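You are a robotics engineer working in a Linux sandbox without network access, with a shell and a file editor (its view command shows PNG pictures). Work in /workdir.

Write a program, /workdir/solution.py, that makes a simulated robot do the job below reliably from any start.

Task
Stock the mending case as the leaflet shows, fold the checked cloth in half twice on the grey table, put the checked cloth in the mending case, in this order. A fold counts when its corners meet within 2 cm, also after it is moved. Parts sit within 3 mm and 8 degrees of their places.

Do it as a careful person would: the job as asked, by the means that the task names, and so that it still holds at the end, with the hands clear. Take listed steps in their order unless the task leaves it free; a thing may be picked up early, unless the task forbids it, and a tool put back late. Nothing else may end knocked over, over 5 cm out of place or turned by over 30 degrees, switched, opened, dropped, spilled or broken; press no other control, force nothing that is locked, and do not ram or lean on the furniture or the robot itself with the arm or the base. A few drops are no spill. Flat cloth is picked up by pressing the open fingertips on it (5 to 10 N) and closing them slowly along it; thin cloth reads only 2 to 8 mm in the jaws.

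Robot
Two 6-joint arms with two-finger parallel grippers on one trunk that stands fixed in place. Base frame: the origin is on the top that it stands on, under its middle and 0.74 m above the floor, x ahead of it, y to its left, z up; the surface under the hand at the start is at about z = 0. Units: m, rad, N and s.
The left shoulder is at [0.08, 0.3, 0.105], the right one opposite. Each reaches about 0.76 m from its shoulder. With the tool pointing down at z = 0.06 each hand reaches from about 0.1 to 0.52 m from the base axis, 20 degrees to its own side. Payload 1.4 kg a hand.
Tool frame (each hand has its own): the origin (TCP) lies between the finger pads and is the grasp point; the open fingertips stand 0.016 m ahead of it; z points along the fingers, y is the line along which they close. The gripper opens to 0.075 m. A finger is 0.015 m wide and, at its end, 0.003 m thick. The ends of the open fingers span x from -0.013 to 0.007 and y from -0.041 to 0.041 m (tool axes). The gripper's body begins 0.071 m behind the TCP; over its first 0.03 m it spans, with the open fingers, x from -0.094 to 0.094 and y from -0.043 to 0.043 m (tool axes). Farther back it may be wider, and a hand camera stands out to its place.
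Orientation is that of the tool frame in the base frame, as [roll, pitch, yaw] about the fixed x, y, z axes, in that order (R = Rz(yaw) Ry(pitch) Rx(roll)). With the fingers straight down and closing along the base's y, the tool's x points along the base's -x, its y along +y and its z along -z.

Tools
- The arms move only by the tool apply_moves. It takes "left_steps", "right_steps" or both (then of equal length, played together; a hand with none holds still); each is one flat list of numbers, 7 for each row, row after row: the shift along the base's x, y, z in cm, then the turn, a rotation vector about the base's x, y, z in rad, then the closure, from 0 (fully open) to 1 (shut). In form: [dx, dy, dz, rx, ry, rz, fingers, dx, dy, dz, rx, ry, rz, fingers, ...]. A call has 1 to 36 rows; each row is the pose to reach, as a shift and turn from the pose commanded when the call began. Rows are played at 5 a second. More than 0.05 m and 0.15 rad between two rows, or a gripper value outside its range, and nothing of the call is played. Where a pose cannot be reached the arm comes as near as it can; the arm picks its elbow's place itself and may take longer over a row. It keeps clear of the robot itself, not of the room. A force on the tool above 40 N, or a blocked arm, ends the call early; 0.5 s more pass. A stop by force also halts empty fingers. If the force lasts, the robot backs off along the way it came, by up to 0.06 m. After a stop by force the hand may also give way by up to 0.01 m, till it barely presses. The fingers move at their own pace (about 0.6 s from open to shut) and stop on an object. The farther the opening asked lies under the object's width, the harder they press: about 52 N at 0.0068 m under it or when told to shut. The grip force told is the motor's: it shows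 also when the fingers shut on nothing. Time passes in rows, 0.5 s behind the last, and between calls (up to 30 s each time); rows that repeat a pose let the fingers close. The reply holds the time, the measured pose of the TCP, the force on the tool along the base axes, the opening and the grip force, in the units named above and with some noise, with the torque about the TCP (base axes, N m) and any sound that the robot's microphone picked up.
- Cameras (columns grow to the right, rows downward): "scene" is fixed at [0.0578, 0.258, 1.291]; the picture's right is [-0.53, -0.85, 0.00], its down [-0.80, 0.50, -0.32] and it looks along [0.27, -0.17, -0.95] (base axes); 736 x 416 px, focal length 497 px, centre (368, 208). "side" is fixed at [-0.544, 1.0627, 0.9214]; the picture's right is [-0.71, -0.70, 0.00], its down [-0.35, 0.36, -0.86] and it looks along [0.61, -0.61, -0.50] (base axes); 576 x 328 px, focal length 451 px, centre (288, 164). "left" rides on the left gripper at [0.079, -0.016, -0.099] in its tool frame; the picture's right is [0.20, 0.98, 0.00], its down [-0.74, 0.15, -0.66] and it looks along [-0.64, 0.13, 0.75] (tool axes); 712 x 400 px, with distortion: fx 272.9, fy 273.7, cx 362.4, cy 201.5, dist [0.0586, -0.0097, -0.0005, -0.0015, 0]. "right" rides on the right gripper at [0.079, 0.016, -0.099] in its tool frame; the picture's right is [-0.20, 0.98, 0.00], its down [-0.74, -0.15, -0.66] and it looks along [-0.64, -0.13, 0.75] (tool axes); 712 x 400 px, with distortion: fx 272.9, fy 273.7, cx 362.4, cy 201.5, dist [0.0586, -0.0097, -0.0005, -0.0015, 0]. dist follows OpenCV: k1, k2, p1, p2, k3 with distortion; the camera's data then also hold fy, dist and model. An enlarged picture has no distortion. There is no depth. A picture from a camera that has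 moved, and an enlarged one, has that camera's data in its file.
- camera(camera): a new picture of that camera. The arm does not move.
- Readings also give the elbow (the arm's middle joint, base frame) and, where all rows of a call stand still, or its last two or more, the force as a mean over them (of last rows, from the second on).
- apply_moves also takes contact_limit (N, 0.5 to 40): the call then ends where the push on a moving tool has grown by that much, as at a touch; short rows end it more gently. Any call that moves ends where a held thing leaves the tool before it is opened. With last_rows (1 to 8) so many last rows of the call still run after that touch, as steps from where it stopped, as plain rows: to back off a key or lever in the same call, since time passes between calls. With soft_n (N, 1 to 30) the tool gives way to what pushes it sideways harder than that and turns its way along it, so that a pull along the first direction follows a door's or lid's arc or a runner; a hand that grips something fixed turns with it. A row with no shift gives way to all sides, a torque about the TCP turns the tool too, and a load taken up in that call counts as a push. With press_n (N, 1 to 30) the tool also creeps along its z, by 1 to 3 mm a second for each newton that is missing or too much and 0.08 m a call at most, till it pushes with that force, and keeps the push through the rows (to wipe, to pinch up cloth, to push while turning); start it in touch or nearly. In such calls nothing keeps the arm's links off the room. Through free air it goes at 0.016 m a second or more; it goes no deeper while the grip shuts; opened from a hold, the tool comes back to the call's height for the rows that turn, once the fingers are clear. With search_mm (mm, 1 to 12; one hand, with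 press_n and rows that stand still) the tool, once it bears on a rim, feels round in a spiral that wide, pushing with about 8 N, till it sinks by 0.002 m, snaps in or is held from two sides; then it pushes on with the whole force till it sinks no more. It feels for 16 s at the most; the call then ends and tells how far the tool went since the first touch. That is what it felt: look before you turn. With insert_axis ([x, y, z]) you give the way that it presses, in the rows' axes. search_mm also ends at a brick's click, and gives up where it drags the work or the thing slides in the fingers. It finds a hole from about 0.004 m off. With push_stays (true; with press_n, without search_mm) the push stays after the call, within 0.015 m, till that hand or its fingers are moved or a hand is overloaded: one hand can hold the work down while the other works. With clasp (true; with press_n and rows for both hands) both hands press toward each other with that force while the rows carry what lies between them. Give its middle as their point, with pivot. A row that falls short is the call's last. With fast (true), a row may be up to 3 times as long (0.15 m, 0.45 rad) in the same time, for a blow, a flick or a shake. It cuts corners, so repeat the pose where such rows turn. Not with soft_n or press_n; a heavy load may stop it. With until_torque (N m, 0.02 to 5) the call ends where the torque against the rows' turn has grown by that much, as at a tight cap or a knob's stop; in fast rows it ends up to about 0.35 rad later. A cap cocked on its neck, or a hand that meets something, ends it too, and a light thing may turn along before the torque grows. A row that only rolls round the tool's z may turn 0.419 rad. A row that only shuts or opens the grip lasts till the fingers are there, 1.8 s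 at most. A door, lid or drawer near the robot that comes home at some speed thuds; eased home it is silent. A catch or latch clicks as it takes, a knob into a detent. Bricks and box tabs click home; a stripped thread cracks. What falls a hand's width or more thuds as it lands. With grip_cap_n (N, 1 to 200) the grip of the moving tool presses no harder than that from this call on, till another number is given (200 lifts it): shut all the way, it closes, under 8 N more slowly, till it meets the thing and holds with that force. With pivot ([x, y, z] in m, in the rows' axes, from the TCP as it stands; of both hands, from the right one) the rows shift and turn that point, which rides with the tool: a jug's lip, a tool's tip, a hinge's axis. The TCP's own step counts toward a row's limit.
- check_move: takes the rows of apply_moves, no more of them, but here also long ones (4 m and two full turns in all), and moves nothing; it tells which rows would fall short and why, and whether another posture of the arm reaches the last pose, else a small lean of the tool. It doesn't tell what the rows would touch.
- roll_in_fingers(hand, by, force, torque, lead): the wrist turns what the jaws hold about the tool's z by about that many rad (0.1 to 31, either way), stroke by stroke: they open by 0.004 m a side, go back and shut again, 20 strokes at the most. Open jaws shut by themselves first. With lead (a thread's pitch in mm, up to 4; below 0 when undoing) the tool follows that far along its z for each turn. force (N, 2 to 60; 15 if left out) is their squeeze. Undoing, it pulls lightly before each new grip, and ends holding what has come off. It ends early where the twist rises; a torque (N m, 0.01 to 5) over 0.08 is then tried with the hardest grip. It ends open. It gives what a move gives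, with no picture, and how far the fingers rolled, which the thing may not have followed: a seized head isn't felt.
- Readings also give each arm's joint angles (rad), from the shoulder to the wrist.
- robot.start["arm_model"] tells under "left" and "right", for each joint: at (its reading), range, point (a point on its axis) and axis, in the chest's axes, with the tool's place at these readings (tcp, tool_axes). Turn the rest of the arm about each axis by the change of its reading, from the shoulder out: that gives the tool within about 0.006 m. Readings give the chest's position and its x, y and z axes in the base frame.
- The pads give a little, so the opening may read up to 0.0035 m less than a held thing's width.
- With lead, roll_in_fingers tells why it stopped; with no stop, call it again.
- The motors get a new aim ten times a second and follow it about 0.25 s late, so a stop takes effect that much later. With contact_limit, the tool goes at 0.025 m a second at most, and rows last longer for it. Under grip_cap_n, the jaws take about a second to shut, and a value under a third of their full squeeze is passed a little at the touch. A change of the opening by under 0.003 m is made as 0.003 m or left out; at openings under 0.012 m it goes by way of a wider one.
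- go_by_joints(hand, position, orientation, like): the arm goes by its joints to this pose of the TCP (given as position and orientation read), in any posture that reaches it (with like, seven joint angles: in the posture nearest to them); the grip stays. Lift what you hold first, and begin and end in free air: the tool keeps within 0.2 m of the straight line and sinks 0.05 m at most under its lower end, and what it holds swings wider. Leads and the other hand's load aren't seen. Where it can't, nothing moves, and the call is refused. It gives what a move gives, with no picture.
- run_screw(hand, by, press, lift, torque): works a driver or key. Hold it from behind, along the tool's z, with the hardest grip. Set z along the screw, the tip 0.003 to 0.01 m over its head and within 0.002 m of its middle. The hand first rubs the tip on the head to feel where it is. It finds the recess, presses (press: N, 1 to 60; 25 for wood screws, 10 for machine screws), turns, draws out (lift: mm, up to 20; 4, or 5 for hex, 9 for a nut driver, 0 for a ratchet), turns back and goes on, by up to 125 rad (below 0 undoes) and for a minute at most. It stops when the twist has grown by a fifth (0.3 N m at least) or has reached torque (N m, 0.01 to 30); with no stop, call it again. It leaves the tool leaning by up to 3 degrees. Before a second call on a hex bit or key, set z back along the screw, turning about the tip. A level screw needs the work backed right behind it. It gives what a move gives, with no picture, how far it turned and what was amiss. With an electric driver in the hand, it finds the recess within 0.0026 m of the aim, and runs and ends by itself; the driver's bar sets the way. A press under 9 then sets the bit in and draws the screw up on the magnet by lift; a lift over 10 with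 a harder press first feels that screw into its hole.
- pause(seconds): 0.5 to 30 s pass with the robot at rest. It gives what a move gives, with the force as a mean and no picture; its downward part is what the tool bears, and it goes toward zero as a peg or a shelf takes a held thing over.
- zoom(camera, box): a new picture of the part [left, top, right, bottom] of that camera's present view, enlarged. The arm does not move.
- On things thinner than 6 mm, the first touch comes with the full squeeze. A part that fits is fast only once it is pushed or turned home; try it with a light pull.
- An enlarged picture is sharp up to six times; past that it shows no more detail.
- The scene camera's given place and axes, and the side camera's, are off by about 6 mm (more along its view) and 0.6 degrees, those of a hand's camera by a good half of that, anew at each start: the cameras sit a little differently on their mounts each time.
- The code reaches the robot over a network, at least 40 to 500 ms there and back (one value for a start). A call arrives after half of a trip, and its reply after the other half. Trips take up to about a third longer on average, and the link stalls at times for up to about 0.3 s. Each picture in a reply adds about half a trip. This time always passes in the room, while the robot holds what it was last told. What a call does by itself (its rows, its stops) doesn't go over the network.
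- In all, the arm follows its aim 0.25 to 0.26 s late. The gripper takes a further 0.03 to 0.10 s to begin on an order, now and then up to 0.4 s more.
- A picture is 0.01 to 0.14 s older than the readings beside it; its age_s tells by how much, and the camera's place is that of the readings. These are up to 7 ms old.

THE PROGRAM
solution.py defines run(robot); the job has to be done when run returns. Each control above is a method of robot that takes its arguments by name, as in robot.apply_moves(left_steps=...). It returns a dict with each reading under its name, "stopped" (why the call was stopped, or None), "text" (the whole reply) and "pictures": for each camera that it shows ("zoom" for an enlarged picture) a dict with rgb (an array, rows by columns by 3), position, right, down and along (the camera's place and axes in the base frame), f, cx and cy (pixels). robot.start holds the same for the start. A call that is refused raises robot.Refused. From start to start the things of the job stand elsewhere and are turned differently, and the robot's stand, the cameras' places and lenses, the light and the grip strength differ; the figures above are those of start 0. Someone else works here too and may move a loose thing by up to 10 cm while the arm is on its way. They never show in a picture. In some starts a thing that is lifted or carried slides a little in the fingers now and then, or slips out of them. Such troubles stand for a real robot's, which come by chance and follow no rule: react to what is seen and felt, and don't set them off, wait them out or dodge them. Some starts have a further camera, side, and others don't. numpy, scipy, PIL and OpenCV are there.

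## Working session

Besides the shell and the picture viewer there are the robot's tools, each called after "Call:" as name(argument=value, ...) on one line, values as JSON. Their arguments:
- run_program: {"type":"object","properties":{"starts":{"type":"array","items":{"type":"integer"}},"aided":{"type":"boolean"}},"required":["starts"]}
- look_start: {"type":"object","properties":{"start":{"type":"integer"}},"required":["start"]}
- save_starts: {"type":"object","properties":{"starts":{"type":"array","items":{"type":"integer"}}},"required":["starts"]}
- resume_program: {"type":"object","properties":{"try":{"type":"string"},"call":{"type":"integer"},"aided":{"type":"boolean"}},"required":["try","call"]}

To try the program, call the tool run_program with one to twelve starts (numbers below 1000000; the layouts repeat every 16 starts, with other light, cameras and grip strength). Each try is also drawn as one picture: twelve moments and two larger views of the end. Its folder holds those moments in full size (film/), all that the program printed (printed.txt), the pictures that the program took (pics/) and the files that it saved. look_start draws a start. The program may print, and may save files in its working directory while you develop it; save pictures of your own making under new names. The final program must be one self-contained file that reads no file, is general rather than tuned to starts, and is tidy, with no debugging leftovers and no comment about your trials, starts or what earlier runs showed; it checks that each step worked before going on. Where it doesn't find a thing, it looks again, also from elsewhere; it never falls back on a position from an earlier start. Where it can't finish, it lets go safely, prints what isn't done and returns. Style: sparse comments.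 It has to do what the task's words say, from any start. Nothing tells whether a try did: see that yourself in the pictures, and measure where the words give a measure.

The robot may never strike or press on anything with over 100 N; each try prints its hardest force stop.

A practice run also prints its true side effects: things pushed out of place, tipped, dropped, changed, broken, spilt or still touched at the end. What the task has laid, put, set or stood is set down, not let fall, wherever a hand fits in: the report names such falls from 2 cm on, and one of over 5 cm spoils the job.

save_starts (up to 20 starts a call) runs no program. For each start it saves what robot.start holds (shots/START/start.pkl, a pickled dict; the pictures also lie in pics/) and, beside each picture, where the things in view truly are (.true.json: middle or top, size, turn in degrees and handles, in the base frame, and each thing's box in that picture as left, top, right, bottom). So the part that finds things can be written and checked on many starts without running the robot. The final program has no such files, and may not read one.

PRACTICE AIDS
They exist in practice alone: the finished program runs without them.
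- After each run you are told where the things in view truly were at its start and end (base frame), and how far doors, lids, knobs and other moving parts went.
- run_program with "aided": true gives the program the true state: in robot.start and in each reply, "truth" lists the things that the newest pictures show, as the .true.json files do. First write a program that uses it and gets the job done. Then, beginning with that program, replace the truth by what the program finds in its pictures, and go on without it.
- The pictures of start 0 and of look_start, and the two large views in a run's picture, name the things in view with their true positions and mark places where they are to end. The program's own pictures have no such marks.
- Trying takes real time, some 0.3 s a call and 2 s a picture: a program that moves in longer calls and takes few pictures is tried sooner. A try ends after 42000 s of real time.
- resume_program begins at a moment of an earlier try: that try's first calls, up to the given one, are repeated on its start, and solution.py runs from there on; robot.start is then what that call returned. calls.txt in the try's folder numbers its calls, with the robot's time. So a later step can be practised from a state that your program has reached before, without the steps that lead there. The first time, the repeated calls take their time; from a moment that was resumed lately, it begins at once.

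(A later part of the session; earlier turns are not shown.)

```bash
cd /workdir && for s in 13 29 45 61 77 93; do echo == $s; W=230 ./lg 025_start$s | grep -v STATE; done
```

```text
== 13
10 14s cloth sheet [337. 56.] 1.52 [339. 345.] 0.93 [[168,244,2],[159,-89,1],[491,-105,1],[500,229,1]] [] 0.002 1.0
10 14s PLAN 0.3788 l [[0.5, 0.19], [0.25, 0.2]] r [[0.49, -0.09], [0.24, -0.08]]
21 35s edge offset 0.0095
22 40s edge offset 0.0035
26 56s GAP 2.8 2.6
31 63s far edge [-17. -5.6 0. ] -0.0 [250.4 235.6 0. 233.7 -103.2 0. ]
31 63s cloth near [[240,240,2],[229,-94,1],[312,-99,78],[339,225,82]] [113.] 0.094 0.51
34 66s cloth down [[237,240,2],[230,-94,1],[259,-90,12],[286,234,13]] [31. 51.] 0.025 0.51
34 66s tips [281.2 198.6 11.5] [265.4 -81.3 10.2]
42 84s cloth sheet [322. 56.] 1.54 [343. 173.] 0.92 [[237,240,2],[230,-94,1],[241,-89,16],[262,237,16]] [19. 29.] 0.017 0.52
42 84s PLAN 0.14 l [[0.32, -0.1], [0.33, 0.19]]
47 92s edge offset 0.008
51 108s GAP 3.8
55 116s far edge [-15.1 -0.3 0. ] -0.084 [413. 182.2 0. 241.1 202.3 0. ]
55 116s cloth near [[237,212,2],[266,71,61],[239,110,98],[261,209,16]] [28. 60.] 0.101 0.27
57 119s cloth down [[237,212,2],[248,132,26],[241,166,42],[253,210,13]] [20. 38. 54. 61. 79. 84.] 0.047 0.26
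57 119s tips [317.2 161.5 12.8]
62 128s cloth sheet [321. 117.] 1.55 [170. 173.] 0.90 [[237,212,2],[241,182,43],[241,206,7],[253,210,13]] [9. 14. 20. 43. 43. 51.] 0.049 0.27
67 134s edge offset 0.0005
71 146s GAP 3.2
74 156s cloth laid [[310,-194,6],[308,-212,17],[313,-202,9],[325,-197,15]] [9. 14. 14. 18. 21. 23.] 0.052 0.24
79 166s cloth sheet [398. -297.] 1.53 [174. 169.] 0.91 [[310,-194,6],[308,-214,17],[314,-202,9],[325,-197,15]] [9. 13. 16. 18. 23. 24.] 0.039 0.26
== 29
7 10s cloth sheet [334. 74.] 1.52 [339. 345.] 0.93 [[168,244,2],[159,-89,1],[491,-105,1],[500,229,1]] [] 0.002 1.0
7 10s PLAN 0.372 l [[0.5, 0.21], [0.25, 0.22]] r [[0.48, -0.07], [0.23, -0.06]]
17 26s edge offset 0.0085
18 31s edge offset 0.0055
22 46s GAP 2.6 2.7
27 53s far edge [-19. -14.7 0. ] -0.0 [249.8 262.3 0. 232.7 -76.6 0. ]
27 53s cloth near [[241,249,2],[230,-85,1],[314,-93,76],[337,231,83]] [113.] 0.096 0.5
30 58s cloth down [[239,250,2],[226,-83,1],[261,-78,13],[283,246,18]] [37. 47.] 0.029 0.49
30 58s tips [279.5 227.9 12.1] [264.8 -49.2 11.1]
38 75s cloth sheet [308. 86.] 1.48 [336. 172.] 0.93 [[239,251,2],[223,-83,1],[220,-73,15],[259,248,17]] [17. 25.] 0.017 0.52
38 75s PLAN 0.0 l [[0.29, -0.07], [0.32, 0.23]]
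44 85s edge offset 0.005
48 96s GAP 3.9
52 103s far edge [-13.2 -5.4 0. ] -0.028 [412.7 229.4 0. 242.3 249.6 0. ]
52 103s cloth near [[238,239,2],[299,95,73],[248,117,108],[258,237,17]] [25. 66.] 0.108 0.29
54 107s cloth down [[238,239,2],[293,151,20],[250,217,50],[256,237,18]] [24. 38. 54. 84. 94. 105.] 0.056 0.27
54 107s tips [319.5 208.6 16.8]
59 116s cloth sheet [315. 167.] 1.53 [173. 178.] 0.88 [[238,239,1],[245,229,19],[239,232,3],[249,239,12]] [7. 13. 15. 16. 17. 22.] 0.029 0.27
64 123s edge offset -0.0035
68 135s GAP 7.3
71 145s cloth laid [[287,-197,6],[290,-218,18],[286,-204,7],[296,-195,14]] [7. 12. 15. 18. 24. 24.] 0.049 0.25
76 154s cloth sheet [367. -270.] 1.56 [167. 173.] 0.92 [[287,-197,6],[290,-218,18],[286,-203,7],[296,-195,14]] [6. 12. 15. 19. 24. 24.] 0.032 0.27
== 45
10 14s cloth sheet [326. 59.] 1.51 [340. 347.] 0.93 [[168,244,2],[159,-89,1],[491,-105,1],[500,229,1]] [] 0.002 1.0
10 14s PLAN 0.419 l [[0.18, 0.21], [0.39, 0.2]] r [[0.16, -0.07], [0.37, -0.08]]
21 34s edge offset 0.001
22 38s edge offset 0.0055
26 54s GAP 2.7 2.2
31 61s far edge [-18.2 6.3 0. ] 0.028 [376.3 -108.4 0. 387. 231.7 0. ]
31 61s cloth near [[313,235,86],[289,-91,86],[382,-100,1],[385,234,1]] [111.] 0.099 0.51
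34 64s cloth down [[357,237,27],[344,-90,26],[382,-100,1],[385,234,1]] [38. 47.] 0.039 0.51
34 64s tips [353.5 201.9 24.2] [345.7 -80.4 25.9]
42 80s cloth sheet [303. 58.] 1.55 [339. 169.] 0.95 [[393,232,13],[383,-93,16],[382,-100,1],[385,234,1]] [15. 17.] 0.019 0.52
42 80s PLAN 0.14 l [[0.3, -0.1], [0.31, 0.19]]
48 90s edge offset 0.004
52 106s GAP 3.4
56 113s far edge [-9.8 -10.8 0. ] -0.07 [400.5 190.1 0. 232.4 205.1 0. ]
56 113s cloth near [[397,197,13],[337,113,99],[341,74,74],[389,199,1]] [15. 46.] 0.11 0.29
58 116s cloth down [[400,197,12],[348,166,45],[351,138,36],[389,199,1]] [16. 30. 69. 69. 80. 80.] 0.059 0.26
58 116s tips [307.6 166.6 22.3]
63 125s cloth sheet [303. 118.] 1.45 [172. 171.] 0.92 [[400,196,12],[365,206,5],[365,190,25],[389,199,1]] [16. 25. 26. 35. 37. 38.] 0.03 0.27
68 131s edge offset 0.0025
72 142s GAP 3.0
75 152s cloth laid [[468,-201,14],[442,-199,9],[437,-217,24],[454,-199,6]] [12. 16. 24. 27. 31. 36.] 0.053 0.23
80 162s cloth sheet [378. -296.] 1.57 [171. 171.] 0.93 [[468,-200,14],[441,-199,9],[438,-216,25],[454,-199,6]] [13. 16. 24. 27. 30. 36.] 0.034 0.27
== 61
10 15s cloth sheet [325. 71.] 1.53 [339. 346.] 0.92 [[168,244,2],[159,-89,1],[491,-105,1],[500,229,1]] [] 0.002 1.0
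10 15s PLAN 0.409 l [[0.17, 0.22], [0.38, 0.21]] r [[0.16, -0.06], [0.37, -0.07]]
20 32s edge offset 0.0005
21 36s edge offset 0.006
25 47s GAP 2.4 2.1
30 54s far edge [-18.5 10.7 0. ] 0.042 [380.1 -90.7 0. 380.6 248.4 0. ]
30 54s cloth near [[312,221,101],[290,-91,85],[387,-94,1],[382,239,1]] [] 0.101 0.51
33 58s cloth down [[356,229,34],[347,-85,15],[387,-94,1],[382,239,1]] [43. 43.] 0.034 0.52
33 58s tips [350.8 216.2 15.3] [350.2 -62.2 15.6]
40 73s cloth sheet [303. 75.] 0.01 [170. 336.] 0.94 [[395,235,1],[387,-84,17],[387,-94,1],[382,240,1]] [14. 19.] 0.017 0.52
40 73s PLAN 0.14 l [[0.3, -0.08], [0.3, 0.2]]
45 80s edge offset 0.003
49 97s GAP 3.3
53 104s far edge [-2.2 -5.7 0. ] -0.042 [391.8 217.7 0. 222.4 223.1 0. ]
53 104s cloth near [[398,213,1],[367,124,80],[357,96,71],[385,215,1]] [13. 31.] 0.096 0.29
55 108s cloth down [[398,214,1],[364,215,10],[354,193,33],[385,215,1]] [13. 23. 33. 35. 50. 58.] 0.039 0.28
55 108s tips [294.7 187.7 13. ]
60 116s cloth sheet [301. 139.] 0.01 [178. 168.] 0.92 [[398,214,1],[370,216,8],[358,208,15],[385,215,1]] [13. 16. 17. 29. 31. 43.] 0.03 0.28
65 122s edge offset -0.0005
69 139s GAP 3.3
72 149s cloth laid [[472,-189,6],[447,-195,10],[435,-211,16],[459,-190,6]] [13. 14. 21. 26. 33. 44.] 0.061 0.23
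77 160s cloth sheet [386. -275.] 0.09 [180. 168.] 0.91 [[472,-189,6],[447,-194,10],[435,-207,16],[459,-189,6]] [13. 14. 19. 26. 32. 42.] 0.038 0.27
== 77
12 17s cloth sheet [336. 70.] 1.52 [339. 346.] 0.92 [[168,244,2],[159,-89,1],[491,-105,1],[500,229,1]] [] 0.002 1.0
12 17s PLAN 0.3683 l [[0.5, 0.2], [0.25, 0.21]] r [[0.49, -0.08], [0.24, -0.06]]
22 32s edge offset 0.0095
23 36s edge offset 0.005
27 52s GAP 2.2 2.6
32 58s far edge [-20. -0.6 0. ] 0.042 [245.6 245.1 0. 241.3 -94.4 0. ]
32 58s cloth near [[238,240,2],[233,-94,1],[310,-94,81],[338,229,79]] [111.] 0.092 0.5
35 63s cloth down [[238,240,2],[233,-93,1],[268,-94,16],[277,231,13]] [38. 42.] 0.025 0.5
35 63s tips [275.5 208.6 8.4] [275.5 -70.7 11.9]
43 80s cloth sheet [308. 69.] 1.51 [344. 173.] 0.92 [[232,241,2],[214,-92,1],[224,-91,16],[250,234,16]] [18. 24.] 0.016 0.52
43 80s PLAN 0.1 l [[0.3, -0.09], [0.32, 0.22]]
49 88s edge offset 0.0055
53 104s GAP 2.9
53 104s CRASH inch_pose(self.rig.right, crease @ pose(.025 * X), facing)[1]
 ^^^^^^^^^^^^^^^^^^^^^^^^^^^^^^^^^^^^^^^^^^^^^^^^^^^^^^^^^^^^^^^^^^^^^^^^^^^^^^^^^^^^^^^^^^^
 for facing in (1, -1))))
 ^^^^^^^^^^^^^^^^^^^^^^^^
 File "solution.py", line 1787, in fold
 offsets, gather = self.pinch({arm: start for arm, (start, _) in hands.items()}, edge, width, layers)
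 ~~~~~~~~~~^^^^^^^^^^^^^^^^^^^^^^^^^^^^^^^^^^^^^^^^^^^^^^^^^^^^^^^^^^^^^^^^^^^^^^^^
 File "solution.py", line 1770, in pinch
 raise Trouble('the fingers did not catch the cloth')
<run_path>.Trouble: the fingers did not catch the cloth
== 93
10 14s cloth sheet [331. 79.] 1.52 [339. 347.] 0.92 [[168,244,2],[159,-89,1],[491,-105,1],[500,229,1]] [] 0.002 1.0
10 14s PLAN 0.4444 l [[0.5, 0.21], [0.24, 0.22]] r [[0.48, -0.07], [0.23, -0.06]]
21 33s edge offset 0.0105
22 37s edge offset 0.0055
26 52s GAP 2.5 2.7
31 59s far edge [-20. -9.7 0. ] -0.0 [246.4 262.5 0. 229.6 -76.5 0. ]
31 59s cloth near [[246,245,2],[230,-88,1],[311,-97,78],[337,226,83]] [112.] 0.095 0.5
34 63s cloth down [[246,245,2],[228,-87,1],[265,-85,13],[289,239,10]] [39. 44.] 0.024 0.49
34 63s tips [276.8 226.5 6.2] [264.9 -54.6 10.8]
42 78s cloth sheet [314. 81.] 1.49 [342. 174.] 0.91 [[246,245,2],[228,-87,1],[228,-81,16],[265,243,16]] [16. 24.] 0.017 0.52
42 78s PLAN 0.1 l [[0.3, -0.07], [0.33, 0.23]]
48 87s edge offset 0.008
52 99s GAP 3.2
56 106s far edge [-16.2 -3.2 0. ] -0.056 [415.5 224. 0. 242.8 247.1 0. ]
56 106s cloth near [[245,235,2],[273,97,71],[241,134,105],[263,232,16]] [23. 60.] 0.105 0.25
58 109s cloth down [[245,235,2],[265,159,8],[251,186,53],[258,232,16]] [19. 54. 59. 71. 74. 79.] 0.053 0.26
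58 109s tips [318.3 205.7 13.2]
63 118s cloth sheet [319. 160.] 1.50 [169. 174.] 0.91 [[245,235,2],[269,155,10],[245,238,8],[256,234,12]] [7. 12. 15. 80. 84. 86.] 0.05 0.26
68 124s edge offset 0.003
72 135s GAP 7.6
75 146s cloth laid [[317,-189,6],[312,-208,20],[314,-196,7],[326,-190,15]] [8. 13. 16. 18. 23. 24.] 0.049 0.25
80 155s cloth sheet [396. -269.] 1.52 [174. 173.] 0.91 [[317,-188,7],[312,-207,20],[314,-195,7],[326,-190,14]] [8. 12. 15. 18. 23. 24.] 0.035 0.26
```

```bash
cd /workdir && python3 lp.py 025_start13 5 400 :
```

```text
(no output)
```

View /workdir/v/a.png

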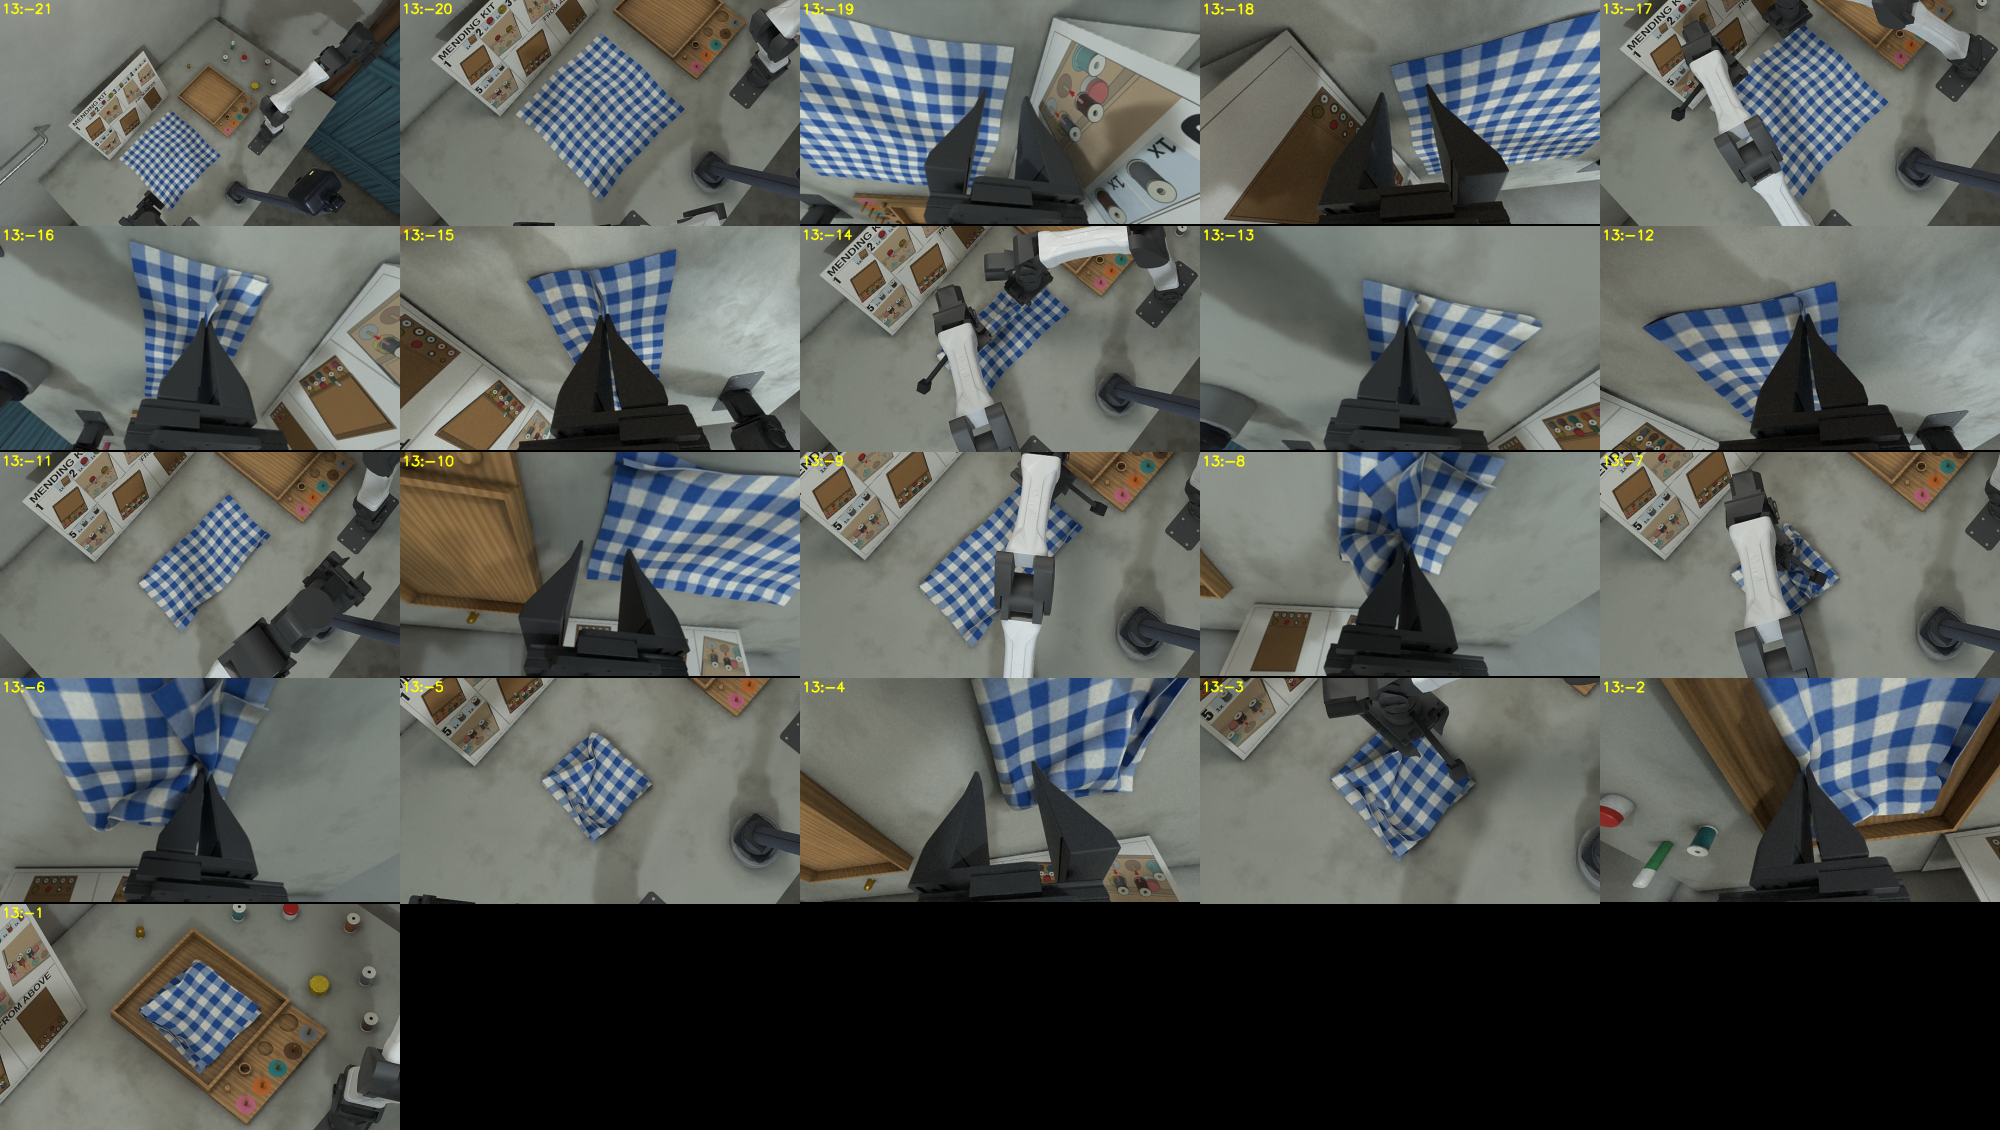

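```bash
cd /workdir && python3 lp.py 025_start13,025_start45,025_start61 4 500 5:7 8:10; ls runs/025_start77/film | head -20
```

```text
00_0s.png
01_5s.png
02_17s.png
03_23s.png
04_32s.png
05_50s.png
06_58s.png
07_71s.png
08_79s.png
09_85s.png
10_103s.png
11_104s.png
```

View /workdir/v/a.png

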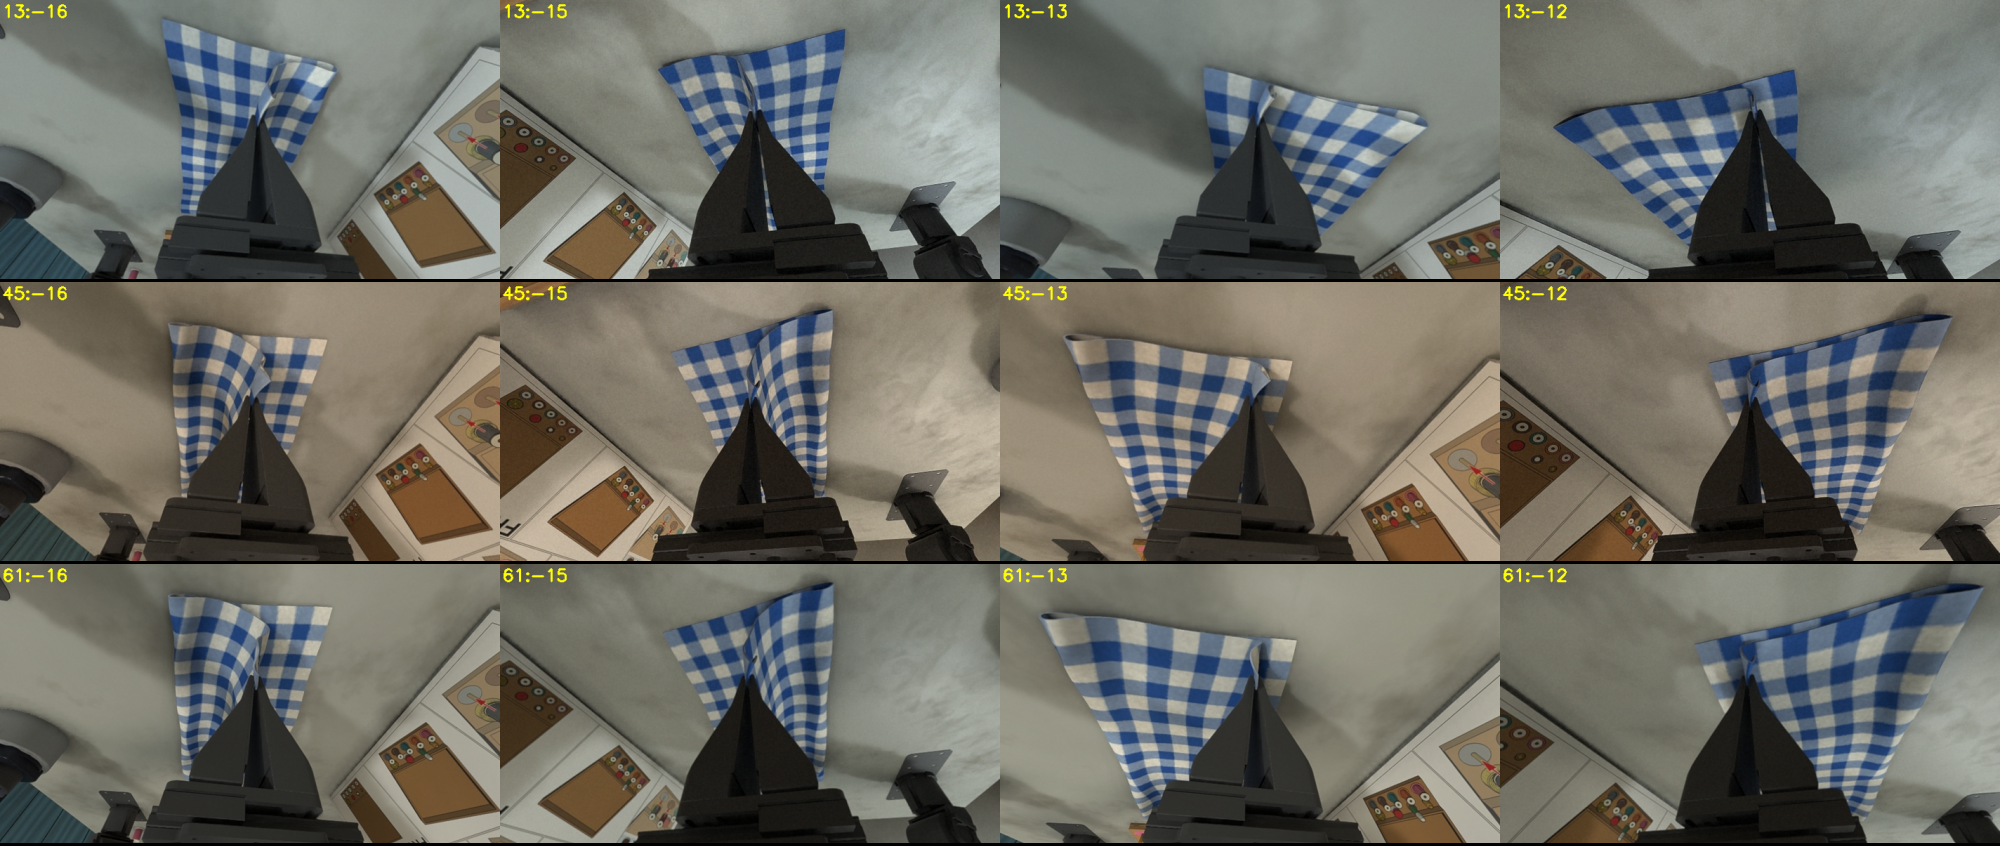

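```bash
cd /workdir && cat > x/peek.py <<'E'
def corners():
    for c in D['truth']:
        if c['name']=='checked cloth': return np.array(c['own_corners'])
def peek(arm,target,yaw,lean=.3,dist=.06,h=.03,size=.05):
    d=rot(yaw*Z)@X
    for l in (lean,0,-.3):
        t=at_tip(flat(target)-dist*d+h*Z+.0*np.cross(Z,d),hand_down(yaw,l))
        if arm.reaches(t,.03): break
    arm.set_opening(OPEN); arm.travel(shifted(t,.05*Z)); arm.glide(t)
    arm.look(target+grid([-size,size],[-size,size],[0])); dev_cloth('peek'); arm.glide(shifted(t,.05*Z))
E
cat > x/c5.py <<'E'
def run(robot):
  try:
    f,rig=resume(robot); rig.look(); C=corners()
    peek(rig.left,C[3],-PI/2); peek(rig.left,C[3],0.); rig.left.stand_aside(f.sheet.points(.1))
    peek(rig.right,C[2],PI/2); rig.call('pause',seconds=20); rig.look(); dev_cloth('later')
  except Exception: dev('CRASH',traceback.format_exc()[-700:])
E
python3 build.py x/peek.py x/c5.py runs/025_start13/state_fold1.pkl
```

```text
1921 lines
```

Call:
resume_program(try="025_start13", call=42, aided=true)

```text
start 13: the program ran to its end; ended at 143 s after 24 calls; force stops 0; side effects: none; picture: runs/026_start13/film.png
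truly, at the start (base frame, m): cotton spool middle [0.056, -0.473, 0.017], turned -27.0 degrees; cotton spool middle [0.288, -0.62, 0.017], turned 107.0 degrees; cotton spool middle [0.468, -0.498, 0.017], turned 150.0 degrees; cotton spool middle [0.14, -0.47, 0.017], turned 128.0 degrees; cotton spool middle [0.198, -0.545, 0.017], turned -156.0 degrees; pin pot middle [0.396, -0.567, 0.013], turned 113.0 degrees; thimble middle [0.585, -0.343, 0.011], turned 150.0 degrees; needle tube middle [0.487, -0.581, 0.031], turned -117.0 degrees; tape measure middle [0.256, -0.475, 0.008], turned 70.0 degrees; checked cloth middle [0.334, 0.066, 0.001], its own corners [[0.168, 0.244, 0.002], [0.159, -0.089, 0.001], [0.491, -0.105, 0.001], [0.5, 0.229, 0.001]], 100% lying open; grey table top [0.298, -0.07, 0.0], turned -90.0 degrees; mending case top [0.391, -0.292, 0.005], turned -90.0 degrees; mending kit leaflet middle [0.613, 0.055, 0.143], turned -87.0 degrees
truly, at the end (base frame, m): cotton spool middle [0.056, -0.473, 0.017], turned -27.0 degrees; cotton spool middle [0.288, -0.62, 0.017], turned 107.0 degrees; cotton spool middle [0.468, -0.498, 0.017], turned 150.0 degrees; cotton spool middle [0.198, -0.545, 0.017], turned -156.0 degrees; pin pot middle [0.396, -0.567, 0.013], turned 113.0 degrees; thimble middle [0.585, -0.343, 0.011], turned 150.0 degrees; needle tube middle [0.487, -0.581, 0.031], turned -117.0 degrees; tape measure middle [0.256, -0.475, 0.008], turned 70.0 degrees; checked cloth middle [0.316, 0.067, 0.003], its own corners [[0.237, 0.24, 0.002], [0.23, -0.094, 0.001], [0.241, -0.089, 0.016], [0.262, 0.237, 0.016]], 52% lying open; grey table top [0.298, -0.07, 0.0], turned -90.0 degrees; mending case top [0.391, -0.292, 0.005],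 turned -90.0 degrees; mending case middle [0.348, -0.292, 0.017], turned -90.0 degrees; mending kit leaflet middle [0.613, 0.055, 0.143], turned -87.0 degrees
```

```bash
cd /workdir && ./lg '026*' ; python3 lp.py '026*' 3 660 1:4
```

```text
7 95s cloth peek [[237,240,2],[230,-94,1],[241,-89,16],[262,237,16]] [19. 29.] 0.017 0.52
13 105s cloth peek [[237,240,2],[230,-94,1],[241,-89,16],[262,237,16]] [19. 29.] 0.017 0.52
21 120s cloth peek [[237,240,2],[230,-94,1],[241,-89,16],[262,237,16]] [19. 29.] 0.017 0.52
24 142s cloth later [[237,240,2],[230,-94,1],[241,-89,16],[262,237,16]] [19. 29.] 0.017 0.52
```

View /workdir/v/a.png

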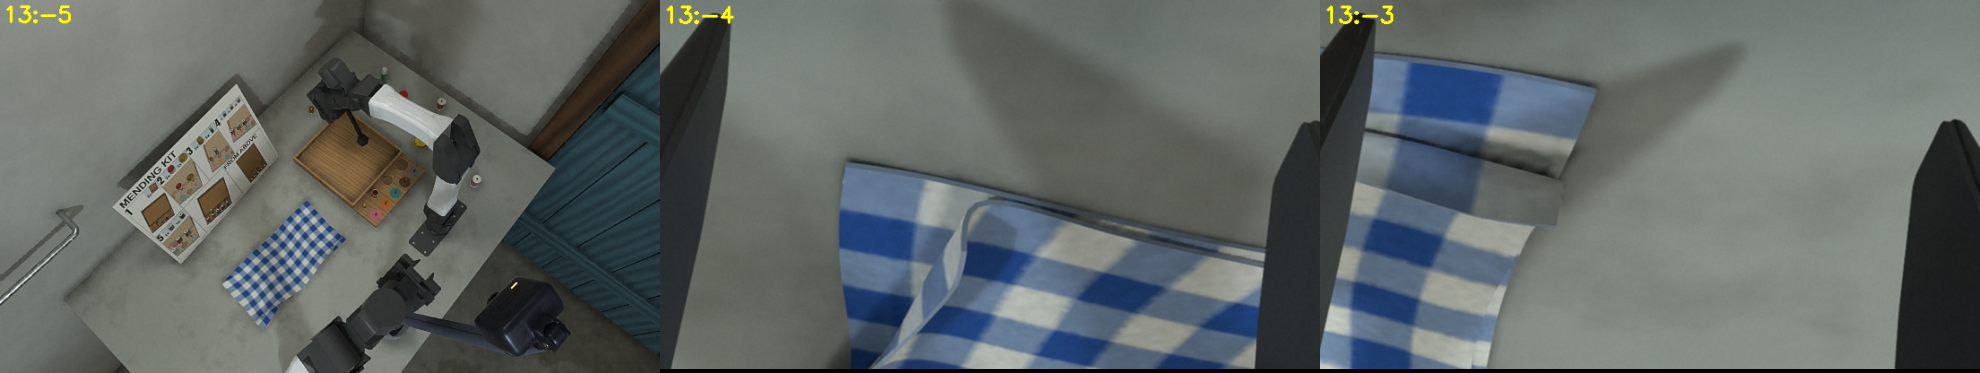

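```bash
cd /workdir && cat >> x/peek.py <<'E'
def say(rig,tag): rig.look(); dev_cloth(tag)
def dab(arm,t,F=9,rows=3):
    arm.follow([arm.pressing(t,F*s) for s in (0,.3,.6)+(1,)*rows]+[t,shifted(t,.006*Z),shifted(t,.02*Z),shifted(t,.03*Z)])
E
cat > x/c5.py <<'E'
def run(robot):
  try:
    f,rig=resume(robot); rig.look(); C=corners(); arm=rig.left
    arm.set_opening(0.); H=hand_down(-PI/2)
    for inset in (.006,.022,.038,.054):
        p=flat(C[3])-inset*Y
        a=at_tip(p+.03*X+.004*Z,H); b=at_tip(p-.005*X+.004*Z,H)
        if inset<.01: arm.travel(shifted(a,.04*Z))
        else: arm.glide(shifted(a,.03*Z))
        arm.settle(a); arm.glide(b,.006); dev('tip',tip(arm.tool)*1000); say(rig,'swept'); dab(arm,shifted(b,-.004*Z)); say(rig,'pressed')
    peek(arm,corners()[3],-PI/2); arm.set_opening(0.)
    arm.travel(at_tip(np.array([.4,.22,.05]),H))
    for y in (.22,.18,.14,.1):
        t=at_tip(np.array([.398,y,0]),H); arm.glide(shifted(t,.03*Z)); arm.glide(shifted(t,.004*Z),.006); dab(arm,t); say(rig,'fold')
    peek(arm,np.array([.4,.23,0]),-PI/2); arm.stand_aside(f.sheet.points(.1)); rig.look(f.sheet.points(.03))
  except Exception: dev('CRASH',traceback.format_exc()[-700:])
E
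python3 build.py x/peek.py x/c5.py runs/025_start13/state_fold1.pkl
```

```text
1934 lines
```

Call:
resume_program(try="025_start13", call=42, aided=true)

```text
start 13: the program ran to its end; ended at 186 s after 63 calls; force stops 0; side effects: none; picture: runs/027_start13/film.png
truly, at the start (base frame, m): cotton spool middle [0.056, -0.473, 0.017], turned -27.0 degrees; cotton spool middle [0.288, -0.62, 0.017], turned 107.0 degrees; cotton spool middle [0.468, -0.498, 0.017], turned 150.0 degrees; cotton spool middle [0.14, -0.47, 0.017], turned 128.0 degrees; cotton spool middle [0.198, -0.545, 0.017], turned -156.0 degrees; pin pot middle [0.396, -0.567, 0.013], turned 113.0 degrees; thimble middle [0.585, -0.343, 0.011], turned 150.0 degrees; needle tube middle [0.487, -0.581, 0.031], turned -117.0 degrees; tape measure middle [0.256, -0.475, 0.008], turned 70.0 degrees; checked cloth middle [0.334, 0.066, 0.001], its own corners [[0.168, 0.244, 0.002], [0.159, -0.089, 0.001], [0.491, -0.105, 0.001], [0.5, 0.229, 0.001]], 100% lying open; grey table top [0.298, -0.07, 0.0], turned -90.0 degrees; mending case top [0.391, -0.292, 0.005], turned -90.0 degrees; mending kit leaflet middle [0.613, 0.055, 0.143], turned -87.0 degrees
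truly, at the end (base frame, m): cotton spool middle [0.056, -0.473, 0.017], turned -27.0 degrees; cotton spool middle [0.288, -0.62, 0.017], turned 107.0 degrees; cotton spool middle [0.468, -0.498, 0.017], turned 150.0 degrees; pin pot middle [0.396, -0.567, 0.013], turned 113.0 degrees; thimble middle [0.585, -0.343, 0.011], turned 150.0 degrees; needle tube middle [0.487, -0.581, 0.031], turned -117.0 degrees; tape measure middle [0.256, -0.475, 0.008], turned 70.0 degrees; checked cloth middle [0.312, 0.069, 0.002], its own corners [[0.227, 0.239, 0.002], [0.233, -0.095, 0.001], [0.244, -0.089, 0.016], [0.242, 0.238, 0.01]], 52% lying open; grey table top [0.298, -0.07, 0.0], turned -90.0 degrees; mending case top [0.391, -0.292, 0.005], turned -90.0 degrees; mending case middle [0.348, -0.292, 0.017], turned -90.0 degrees; mending kit leaflet middle [0.613, 0.055, 0.143], turned -87.0 degrees
```

```bash
cd /workdir && ./lg '027*' ; python3 lp.py '027*' 3 660 -7 -2 -1
```

```text
7 98s tip [260.5 230.3 3.7]
8 98s cloth swept [[236,239,1],[230,-94,1],[241,-89,16],[248,236,3]] [13. 19.] 0.017 0.52
10 101s cloth pressed [[235,240,2],[231,-94,1],[242,-89,16],[250,238,11]] [18. 19.] 0.017 0.52
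13 108s tip [259.2 215.5 3.4]
14 108s cloth swept [[234,239,2],[231,-94,1],[242,-89,16],[246,238,3]] [12. 19.] 0.017 0.52
16 111s cloth pressed [[233,239,2],[231,-94,1],[242,-89,16],[247,238,10]] [16. 19.] 0.017 0.52
19 118s tip [258.9 199.6 3.2]
20 118s cloth swept [[233,239,2],[231,-94,1],[242,-89,16],[244,238,4]] [11. 19.] 0.017 0.52
22 121s cloth pressed [[233,239,2],[231,-94,1],[242,-89,16],[247,238,10]] [16. 19.] 0.017 0.52
25 128s tip [258.2 184.4 2.7]
26 128s cloth swept [[227,239,2],[232,-95,1],[243,-89,16],[242,238,11]] [18. 20.] 0.017 0.52
28 131s cloth pressed [[227,239,2],[232,-95,1],[243,-89,16],[242,238,10]] [17. 20.] 0.017 0.52
33 138s cloth peek [[227,239,2],[232,-95,1],[243,-89,16],[242,238,10]] [17. 20.] 0.017 0.52
41 150s cloth fold [[227,239,2],[232,-95,1],[243,-89,16],[242,238,10]] [17. 20.] 0.017 0.52
45 157s cloth fold [[227,239,2],[232,-95,1],[243,-89,16],[242,238,10]] [17. 20.] 0.017 0.52
49 163s cloth fold [[227,239,2],[233,-95,1],[243,-89,16],[242,238,10]] [17. 19.] 0.017 0.52
53 170s cloth fold [[227,239,2],[233,-95,1],[244,-89,16],[242,238,10]] [17. 20.] 0.017 0.52
58 176s cloth peek [[227,239,2],[233,-95,1],[244,-89,16],[242,238,10]] [17. 20.] 0.017 0.52
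```

View /workdir/v/a.png

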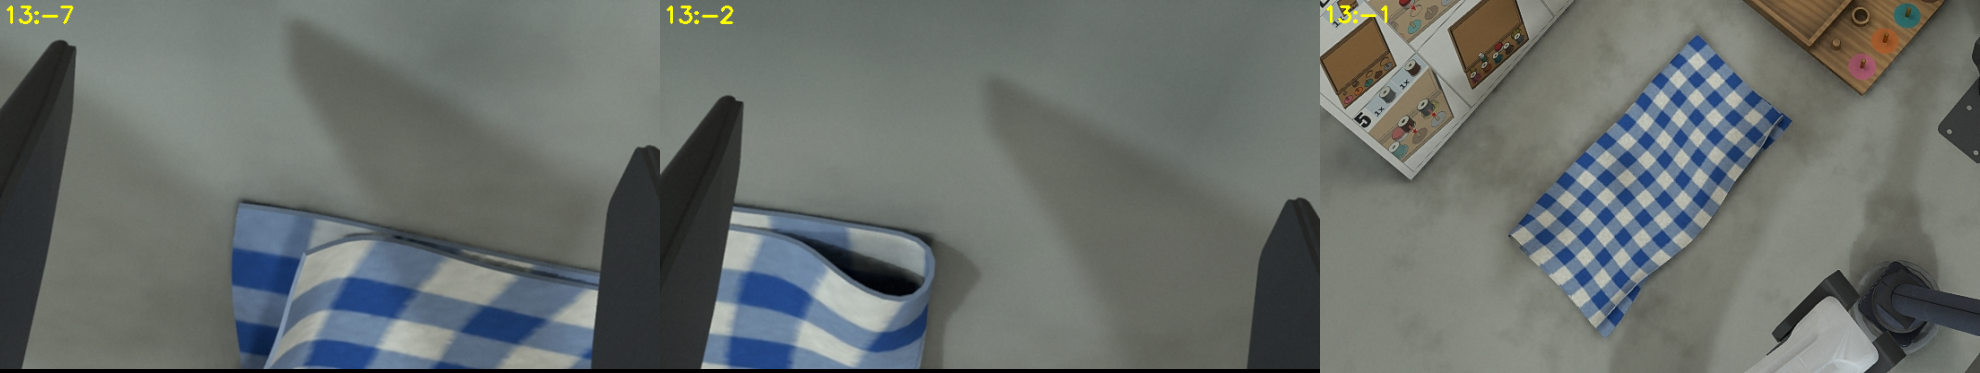

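```bash
cd /workdir
cat > t32.py <<'E'
from devlib import *
st=state('014_start0/state_stocked.pkl'); rig=st.rig; rig.room.case=None; rig.room.parts=[]; rig.room.leaflet=None; rig.room.table=pose([.4,0,0])
HB=np.vstack([[[0,0,.002,.02],[-.012,0,-.015,.028],[-.035,0,-.04,.04],[-.07,0,-.058,.03]],HAND_BALLS])
def balls(arm,tools):
    sets=(*LINK_BALLS,HB*arm.mirror); fr=links(arm.root,backward(arm.root,tools))
    return np.concatenate([apply(f,b[:,:3]) for f,b in zip(fr,sets)],1),np.vstack(sets)[:,3]
def options(arm,p,th,tilts):
    g=grid([1,-1],np.arange(-.45,.65,.15),tilts)
    R=rot(-np.outer(g[:,2],rot(th*Z)@Y))@hand_down(th+g[:,0]*PI/2,g[:,1]); T=at_tip(p+.01*Z,R)
    ok=arm.reaches(T,.05)&(np.nan_to_num(backward(arm.root,T)[:,2])>-.85); T,g=T[ok],g[ok]
    if len(T): ok=arm.clearance(T,.03,alone=True)>.002; T,g=T[ok],g[ok]
    return T,g
def best(x,y,th,tilts,half=.058):
    out=(9,)
    for s in (1,-1):
        d=s*half*(rot(th*Z)@Y); p=np.array([x,y,0])
        (A,ga),(B,gb)=options(rig.left,p+d,th,tilts),options(rig.right,p-d,th,tilts)
        if not len(A) or not len(B): continue
        (a,r),(b,_)=balls(rig.left,A),balls(rig.right,B)
        for i in range(len(A)):
            dd=(norm(a[i][None,:,None]-b[:,None])-r-r[:,None]).min((1,2))
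            c=np.maximum(abs(ga[i,1]),abs(gb[:,1]))+.01*(abs(ga[i,2])+abs(gb[:,2]))+9*(dd<.012)
            if c.min()<out[0]: out=(c.min(),s,ga[i],gb[c.argmin()])
    return out
ys=np.arange(.35,-.26,-.05)
for deg in (90,0,45,135):
  for tilts in ([0],[0,.3,.6]):
    print('dir',deg,'tilts',tilts); print('    ',' '.join(f'{y:5.2f}' for y in ys))
    for x in np.arange(.45,.14,-.05):
        print(f'{x:.2f}',' '.join('    .' if b[0]>5 else f"{b[0]:.1f}{'+' if b[1]>0 else '-'}{'abcd'[int((b[2][0]>0)*2+(b[3][0]>0))]}" for y in ys for b in [best(x,y,np.radians(deg),tilts)]))
E
time python3 t32.py
```

```text
dir 90 tilts [0]
      0.35  0.30  0.25  0.20  0.15  0.10  0.05  0.00 -0.05 -0.10 -0.15 -0.20 -0.25
0.45     .     .     .     .     .     .     .     .     .     .     .     .     .
0.40     .     .     .     .     .     .     .     .     .     .     .     .     .
0.35     .     .     .     .     .     .     .     .     .     .     .     .     .
0.30     .     .     .     .     .     .     .     .     .     .     .     .     .
0.25     .     .     .     .     . 0.5-b 0.6-a     . 0.6+a     .     .     .     .
0.20     .     .     .     .     . 0.5-b 0.5-a 0.5-a 0.5+a 0.5+c     .     .     .
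0.15     .     .     .     . 0.5+d 0.5-a 0.5-a     . 0.5+a 0.5+c     .     .     .
dir 90 tilts [0, 0.3, 0.6]
      0.35  0.30  0.25  0.20  0.15  0.10  0.05  0.00 -0.05 -0.10 -0.15 -0.20 -0.25
0.45     . 0.5-b 0.2-b 0.5-b 0.5-b     .     .     .     .     .     .     .     .
0.40     . 0.2-b 0.2-b 0.2-b 0.3-b 0.3-b     .     .     . 0.5+c 0.5+c     .     .
0.35     . 0.2-b 0.2-b 0.2-b 0.2-b 0.2-b 0.3-b 0.5+c 0.3+c 0.2+c 0.2+c     .     .
0.30     . 0.2-b 0.2-b 0.2-b 0.2-b 0.2-b 0.2-b 0.2+c 0.2+c 0.2+c 0.2+c     .     .
0.25     .     . 0.2-b 0.2-b 0.2+c 0.2+c 0.2+c 0.2+c 0.2+c 0.2+c 0.2+c     .     .
0.20     .     . 0.5-a 0.2-b 0.2+d 0.2+d 0.2+c 0.2+c 0.2+c 0.2+c     .     .     .
0.15     .     .     .     . 0.2+d 0.5-a 0.5-a 0.5+a 0.2-d 0.2+c     .     .     .
dir 0 tilts [0]
      0.35  0.30  0.25  0.20  0.15  0.10  0.05  0.00 -0.05 -0.10 -0.15 -0.20 -0.25
0.45     .     .     .     . 0.6+d 0.5+d 0.5+d 0.5+d 0.5+d 0.5+a 0.6+b     .     .
0.40     .     .     . 0.6+d 0.5+d 0.5+d 0.5+d 0.5+d 0.5+a 0.5+a 0.5+a 0.6+b     .
0.35     .     . 0.6+d 0.5+d 0.5+d 0.5+d 0.5+d 0.5+d 0.5+a 0.5+a 0.5+a 0.5+a 0.6+b
0.30     . 0.6+d 0.5+d 0.5+d 0.5+d 0.5+d 0.5+d 0.6+b 0.5+a 0.5+a 0.5+a 0.5+a 0.5+a
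0.25     . 0.6+d 0.5+d 0.5+d 0.5+d 0.5+d 0.5+d 0.6+b 0.5+a 0.5+a 0.5+a 0.5+a 0.5+a
0.20     . 0.5+d 0.5+d 0.5+d 0.5+d 0.5+d 0.6+b 0.6+b 0.6+b 0.5+a 0.5+a 0.5+a 0.5+a
0.15     . 0.6+d     .     .     .     . 0.6+b 0.6+b 0.6+b 0.6+b     .     .     .
dir 0 tilts [0, 0.3, 0.6]
      0.35  0.30  0.25  0.20  0.15  0.10  0.05  0.00 -0.05 -0.10 -0.15 -0.20 -0.25
0.45     .     . 0.5+d 0.3+d 0.2+d 0.2+d 0.2+d 0.2+d 0.2+a 0.2+a 0.2+a 0.3+a 0.5+b
0.40     .     . 0.3+d 0.2+d 0.2+d 0.2+d 0.2+d 0.3+d 0.2+a 0.2+a 0.2+a 0.2+a 0.3+a
0.35     . 0.5+d 0.3+d 0.2+d 0.2+d 0.2+d 0.2+d 0.5+d 0.2+a 0.2+a 0.2+a 0.2+a 0.3+a
0.30     . 0.5+d 0.2+d 0.2+d 0.2+d 0.2+d 0.3+d 0.5+b 0.3+a 0.2+a 0.2+a 0.2+a 0.3+a
0.25 0.6+d 0.5+d 0.2+d 0.2+d 0.2+d 0.2+d 0.5+d 0.5+b 0.5+a 0.2+a 0.2+a 0.2+a 0.3+a
0.20     . 0.5+d 0.5+d 0.2+d 0.2+d 0.3+d 0.5+b 0.5+b 0.5+b 0.3+a 0.2+a 0.5+a 0.5+a
0.15     . 0.6+d     .     .     .     . 0.6+b 0.6+b 0.5+b 0.6+b     .     .     .
dir 45 tilts [0]
      0.35  0.30  0.25  0.20  0.15  0.10  0.05  0.00 -0.05 -0.10 -0.15 -0.20 -0.25
0.45     .     .     .     .     .     .     .     .     .     .     .     .     .
0.40     .     .     .     .     .     .     .     . 0.6+a 0.6+a 0.6+a 0.6+a     .
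0.35     .     .     .     .     . 0.6+a 0.5+a 0.5+a 0.5+a 0.5+a 0.5+a 0.5+a 0.6+a
0.30     .     .     .     . 0.5+a 0.5+a 0.5+a 0.5+a 0.5+a 0.5+a 0.5+a 0.5+a 0.5+a
0.25     .     .     .     .     . 0.5+a 0.5+a 0.5+a 0.5+a 0.5+a 0.5+a 0.5+a 0.5+a
0.20     .     .     .     .     . 0.5+a 0.5+a 0.5+a 0.5+a     . 0.5+a 0.5+a     .
0.15     .     .     .     .     . 0.5+a 0.5+a 0.5+a     .     .     . 0.5+a     .
dir 45 tilts [0, 0.3, 0.6]
      0.35  0.30  0.25  0.20  0.15  0.10  0.05  0.00 -0.05 -0.10 -0.15 -0.20 -0.25
0.45     .     .     . 0.3+a 0.3+a 0.3+a 0.3+a 0.3+a 0.5+a 0.3+a 0.5+a 0.6+a     .
0.40     .     . 0.3+a 0.3+a 0.3+a 0.3+a 0.3+a 0.2+a 0.2+a 0.3+a 0.5+a 0.5+a 0.6+a
0.35     . 0.2+c 0.3+a 0.3+a 0.3+a 0.2+a 0.2+a 0.2+a 0.2+a 0.2+a 0.5+a 0.5+a 0.6+a
0.30     . 0.2+d 0.3+d 0.3+a 0.2+a 0.2+a 0.2+a 0.2+a 0.2+a 0.2+a 0.3+a 0.5+a 0.5+a
0.25 0.2+c 0.2+c 0.3+a 0.3+a 0.2+a 0.2+a 0.2+a 0.2+a 0.2+a 0.2+a 0.5+a 0.5+a 0.5+a
0.20 0.3+a     .     . 0.3+a 0.2+a 0.2+a 0.2+a 0.2-b 0.3+a 0.3+a 0.5+a 0.5+a 0.5+a
0.15     .     .     .     . 0.2+a 0.2+a 0.3-b 0.5+a     .     . 0.5+a 0.5+a     .
dir 135 tilts [0]
      0.35  0.30  0.25  0.20  0.15  0.10  0.05  0.00 -0.05 -0.10 -0.15 -0.20 -0.25
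0.45     .     .     .     .     .     .     .     .     .     .     .     .     .
0.40     .     . 0.6-a 0.6-a 0.6-a 0.6-a 0.6-a 0.6-a     .     .     .     .     .
0.35     .     . 0.6-a 0.5-a 0.5-a 0.5-a 0.5-a 0.5-a 0.5-a 0.6-a     .     .     .
0.30     . 0.6-a 0.5-a 0.5-a 0.5-a 0.5-a 0.5-a 0.5-a 0.5-a 0.5-a 0.5-a     .     .
0.25     .     . 0.5-a 0.5-a 0.5-a 0.5-a 0.5-a 0.5-a 0.5-a 0.5-a     .     .     .
0.20     .     .     . 0.5-a 0.5-a 0.5-a 0.5-a 0.5-a 0.5-a     .     .     .     .
0.15     .     .     . 0.5-a     .     . 0.5-a 0.5-a 0.5-a 0.5-a     .     .     .
dir 135 tilts [0, 0.3, 0.6]
      0.35  0.30  0.25  0.20  0.15  0.10  0.05  0.00 -0.05 -0.10 -0.15 -0.20 -0.25
0.45     .     .     .     .     .     .     .     .     .     .     .     .     .
0.40     .     . 0.5-a 0.5-a 0.5-a 0.5-a 0.3-a 0.3-a     .     .     .     .     .
0.35     . 0.5-a 0.5-a 0.5-a 0.5-a 0.3-a 0.3-a 0.3-a 0.3-a 0.3-a     .     .     .
0.30     . 0.5-a 0.5-a 0.5-a 0.3-a 0.3-a 0.3-a 0.3-a 0.3-a 0.3-a 0.3-a     .     .
0.25 0.5-a 0.5-a 0.5-a 0.2-a 0.3-a 0.3-a 0.3-a 0.3-a 0.3-a 0.3-a 0.3-a 0.3-b     .
0.20     . 0.5-a 0.5-a 0.3-a 0.2-a 0.2+c 0.2+c 0.3-a 0.3-a 0.3-a 0.3-a 0.3-a 0.5-a
0.15     . 0.5-a 0.5-a 0.3-a 0.2-a 0.2-a 0.2-a 0.2+c 0.3-a 0.5-a     .     .     .
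real	0m17.885s
user	0m16.792s
sys	0m1.235s
```

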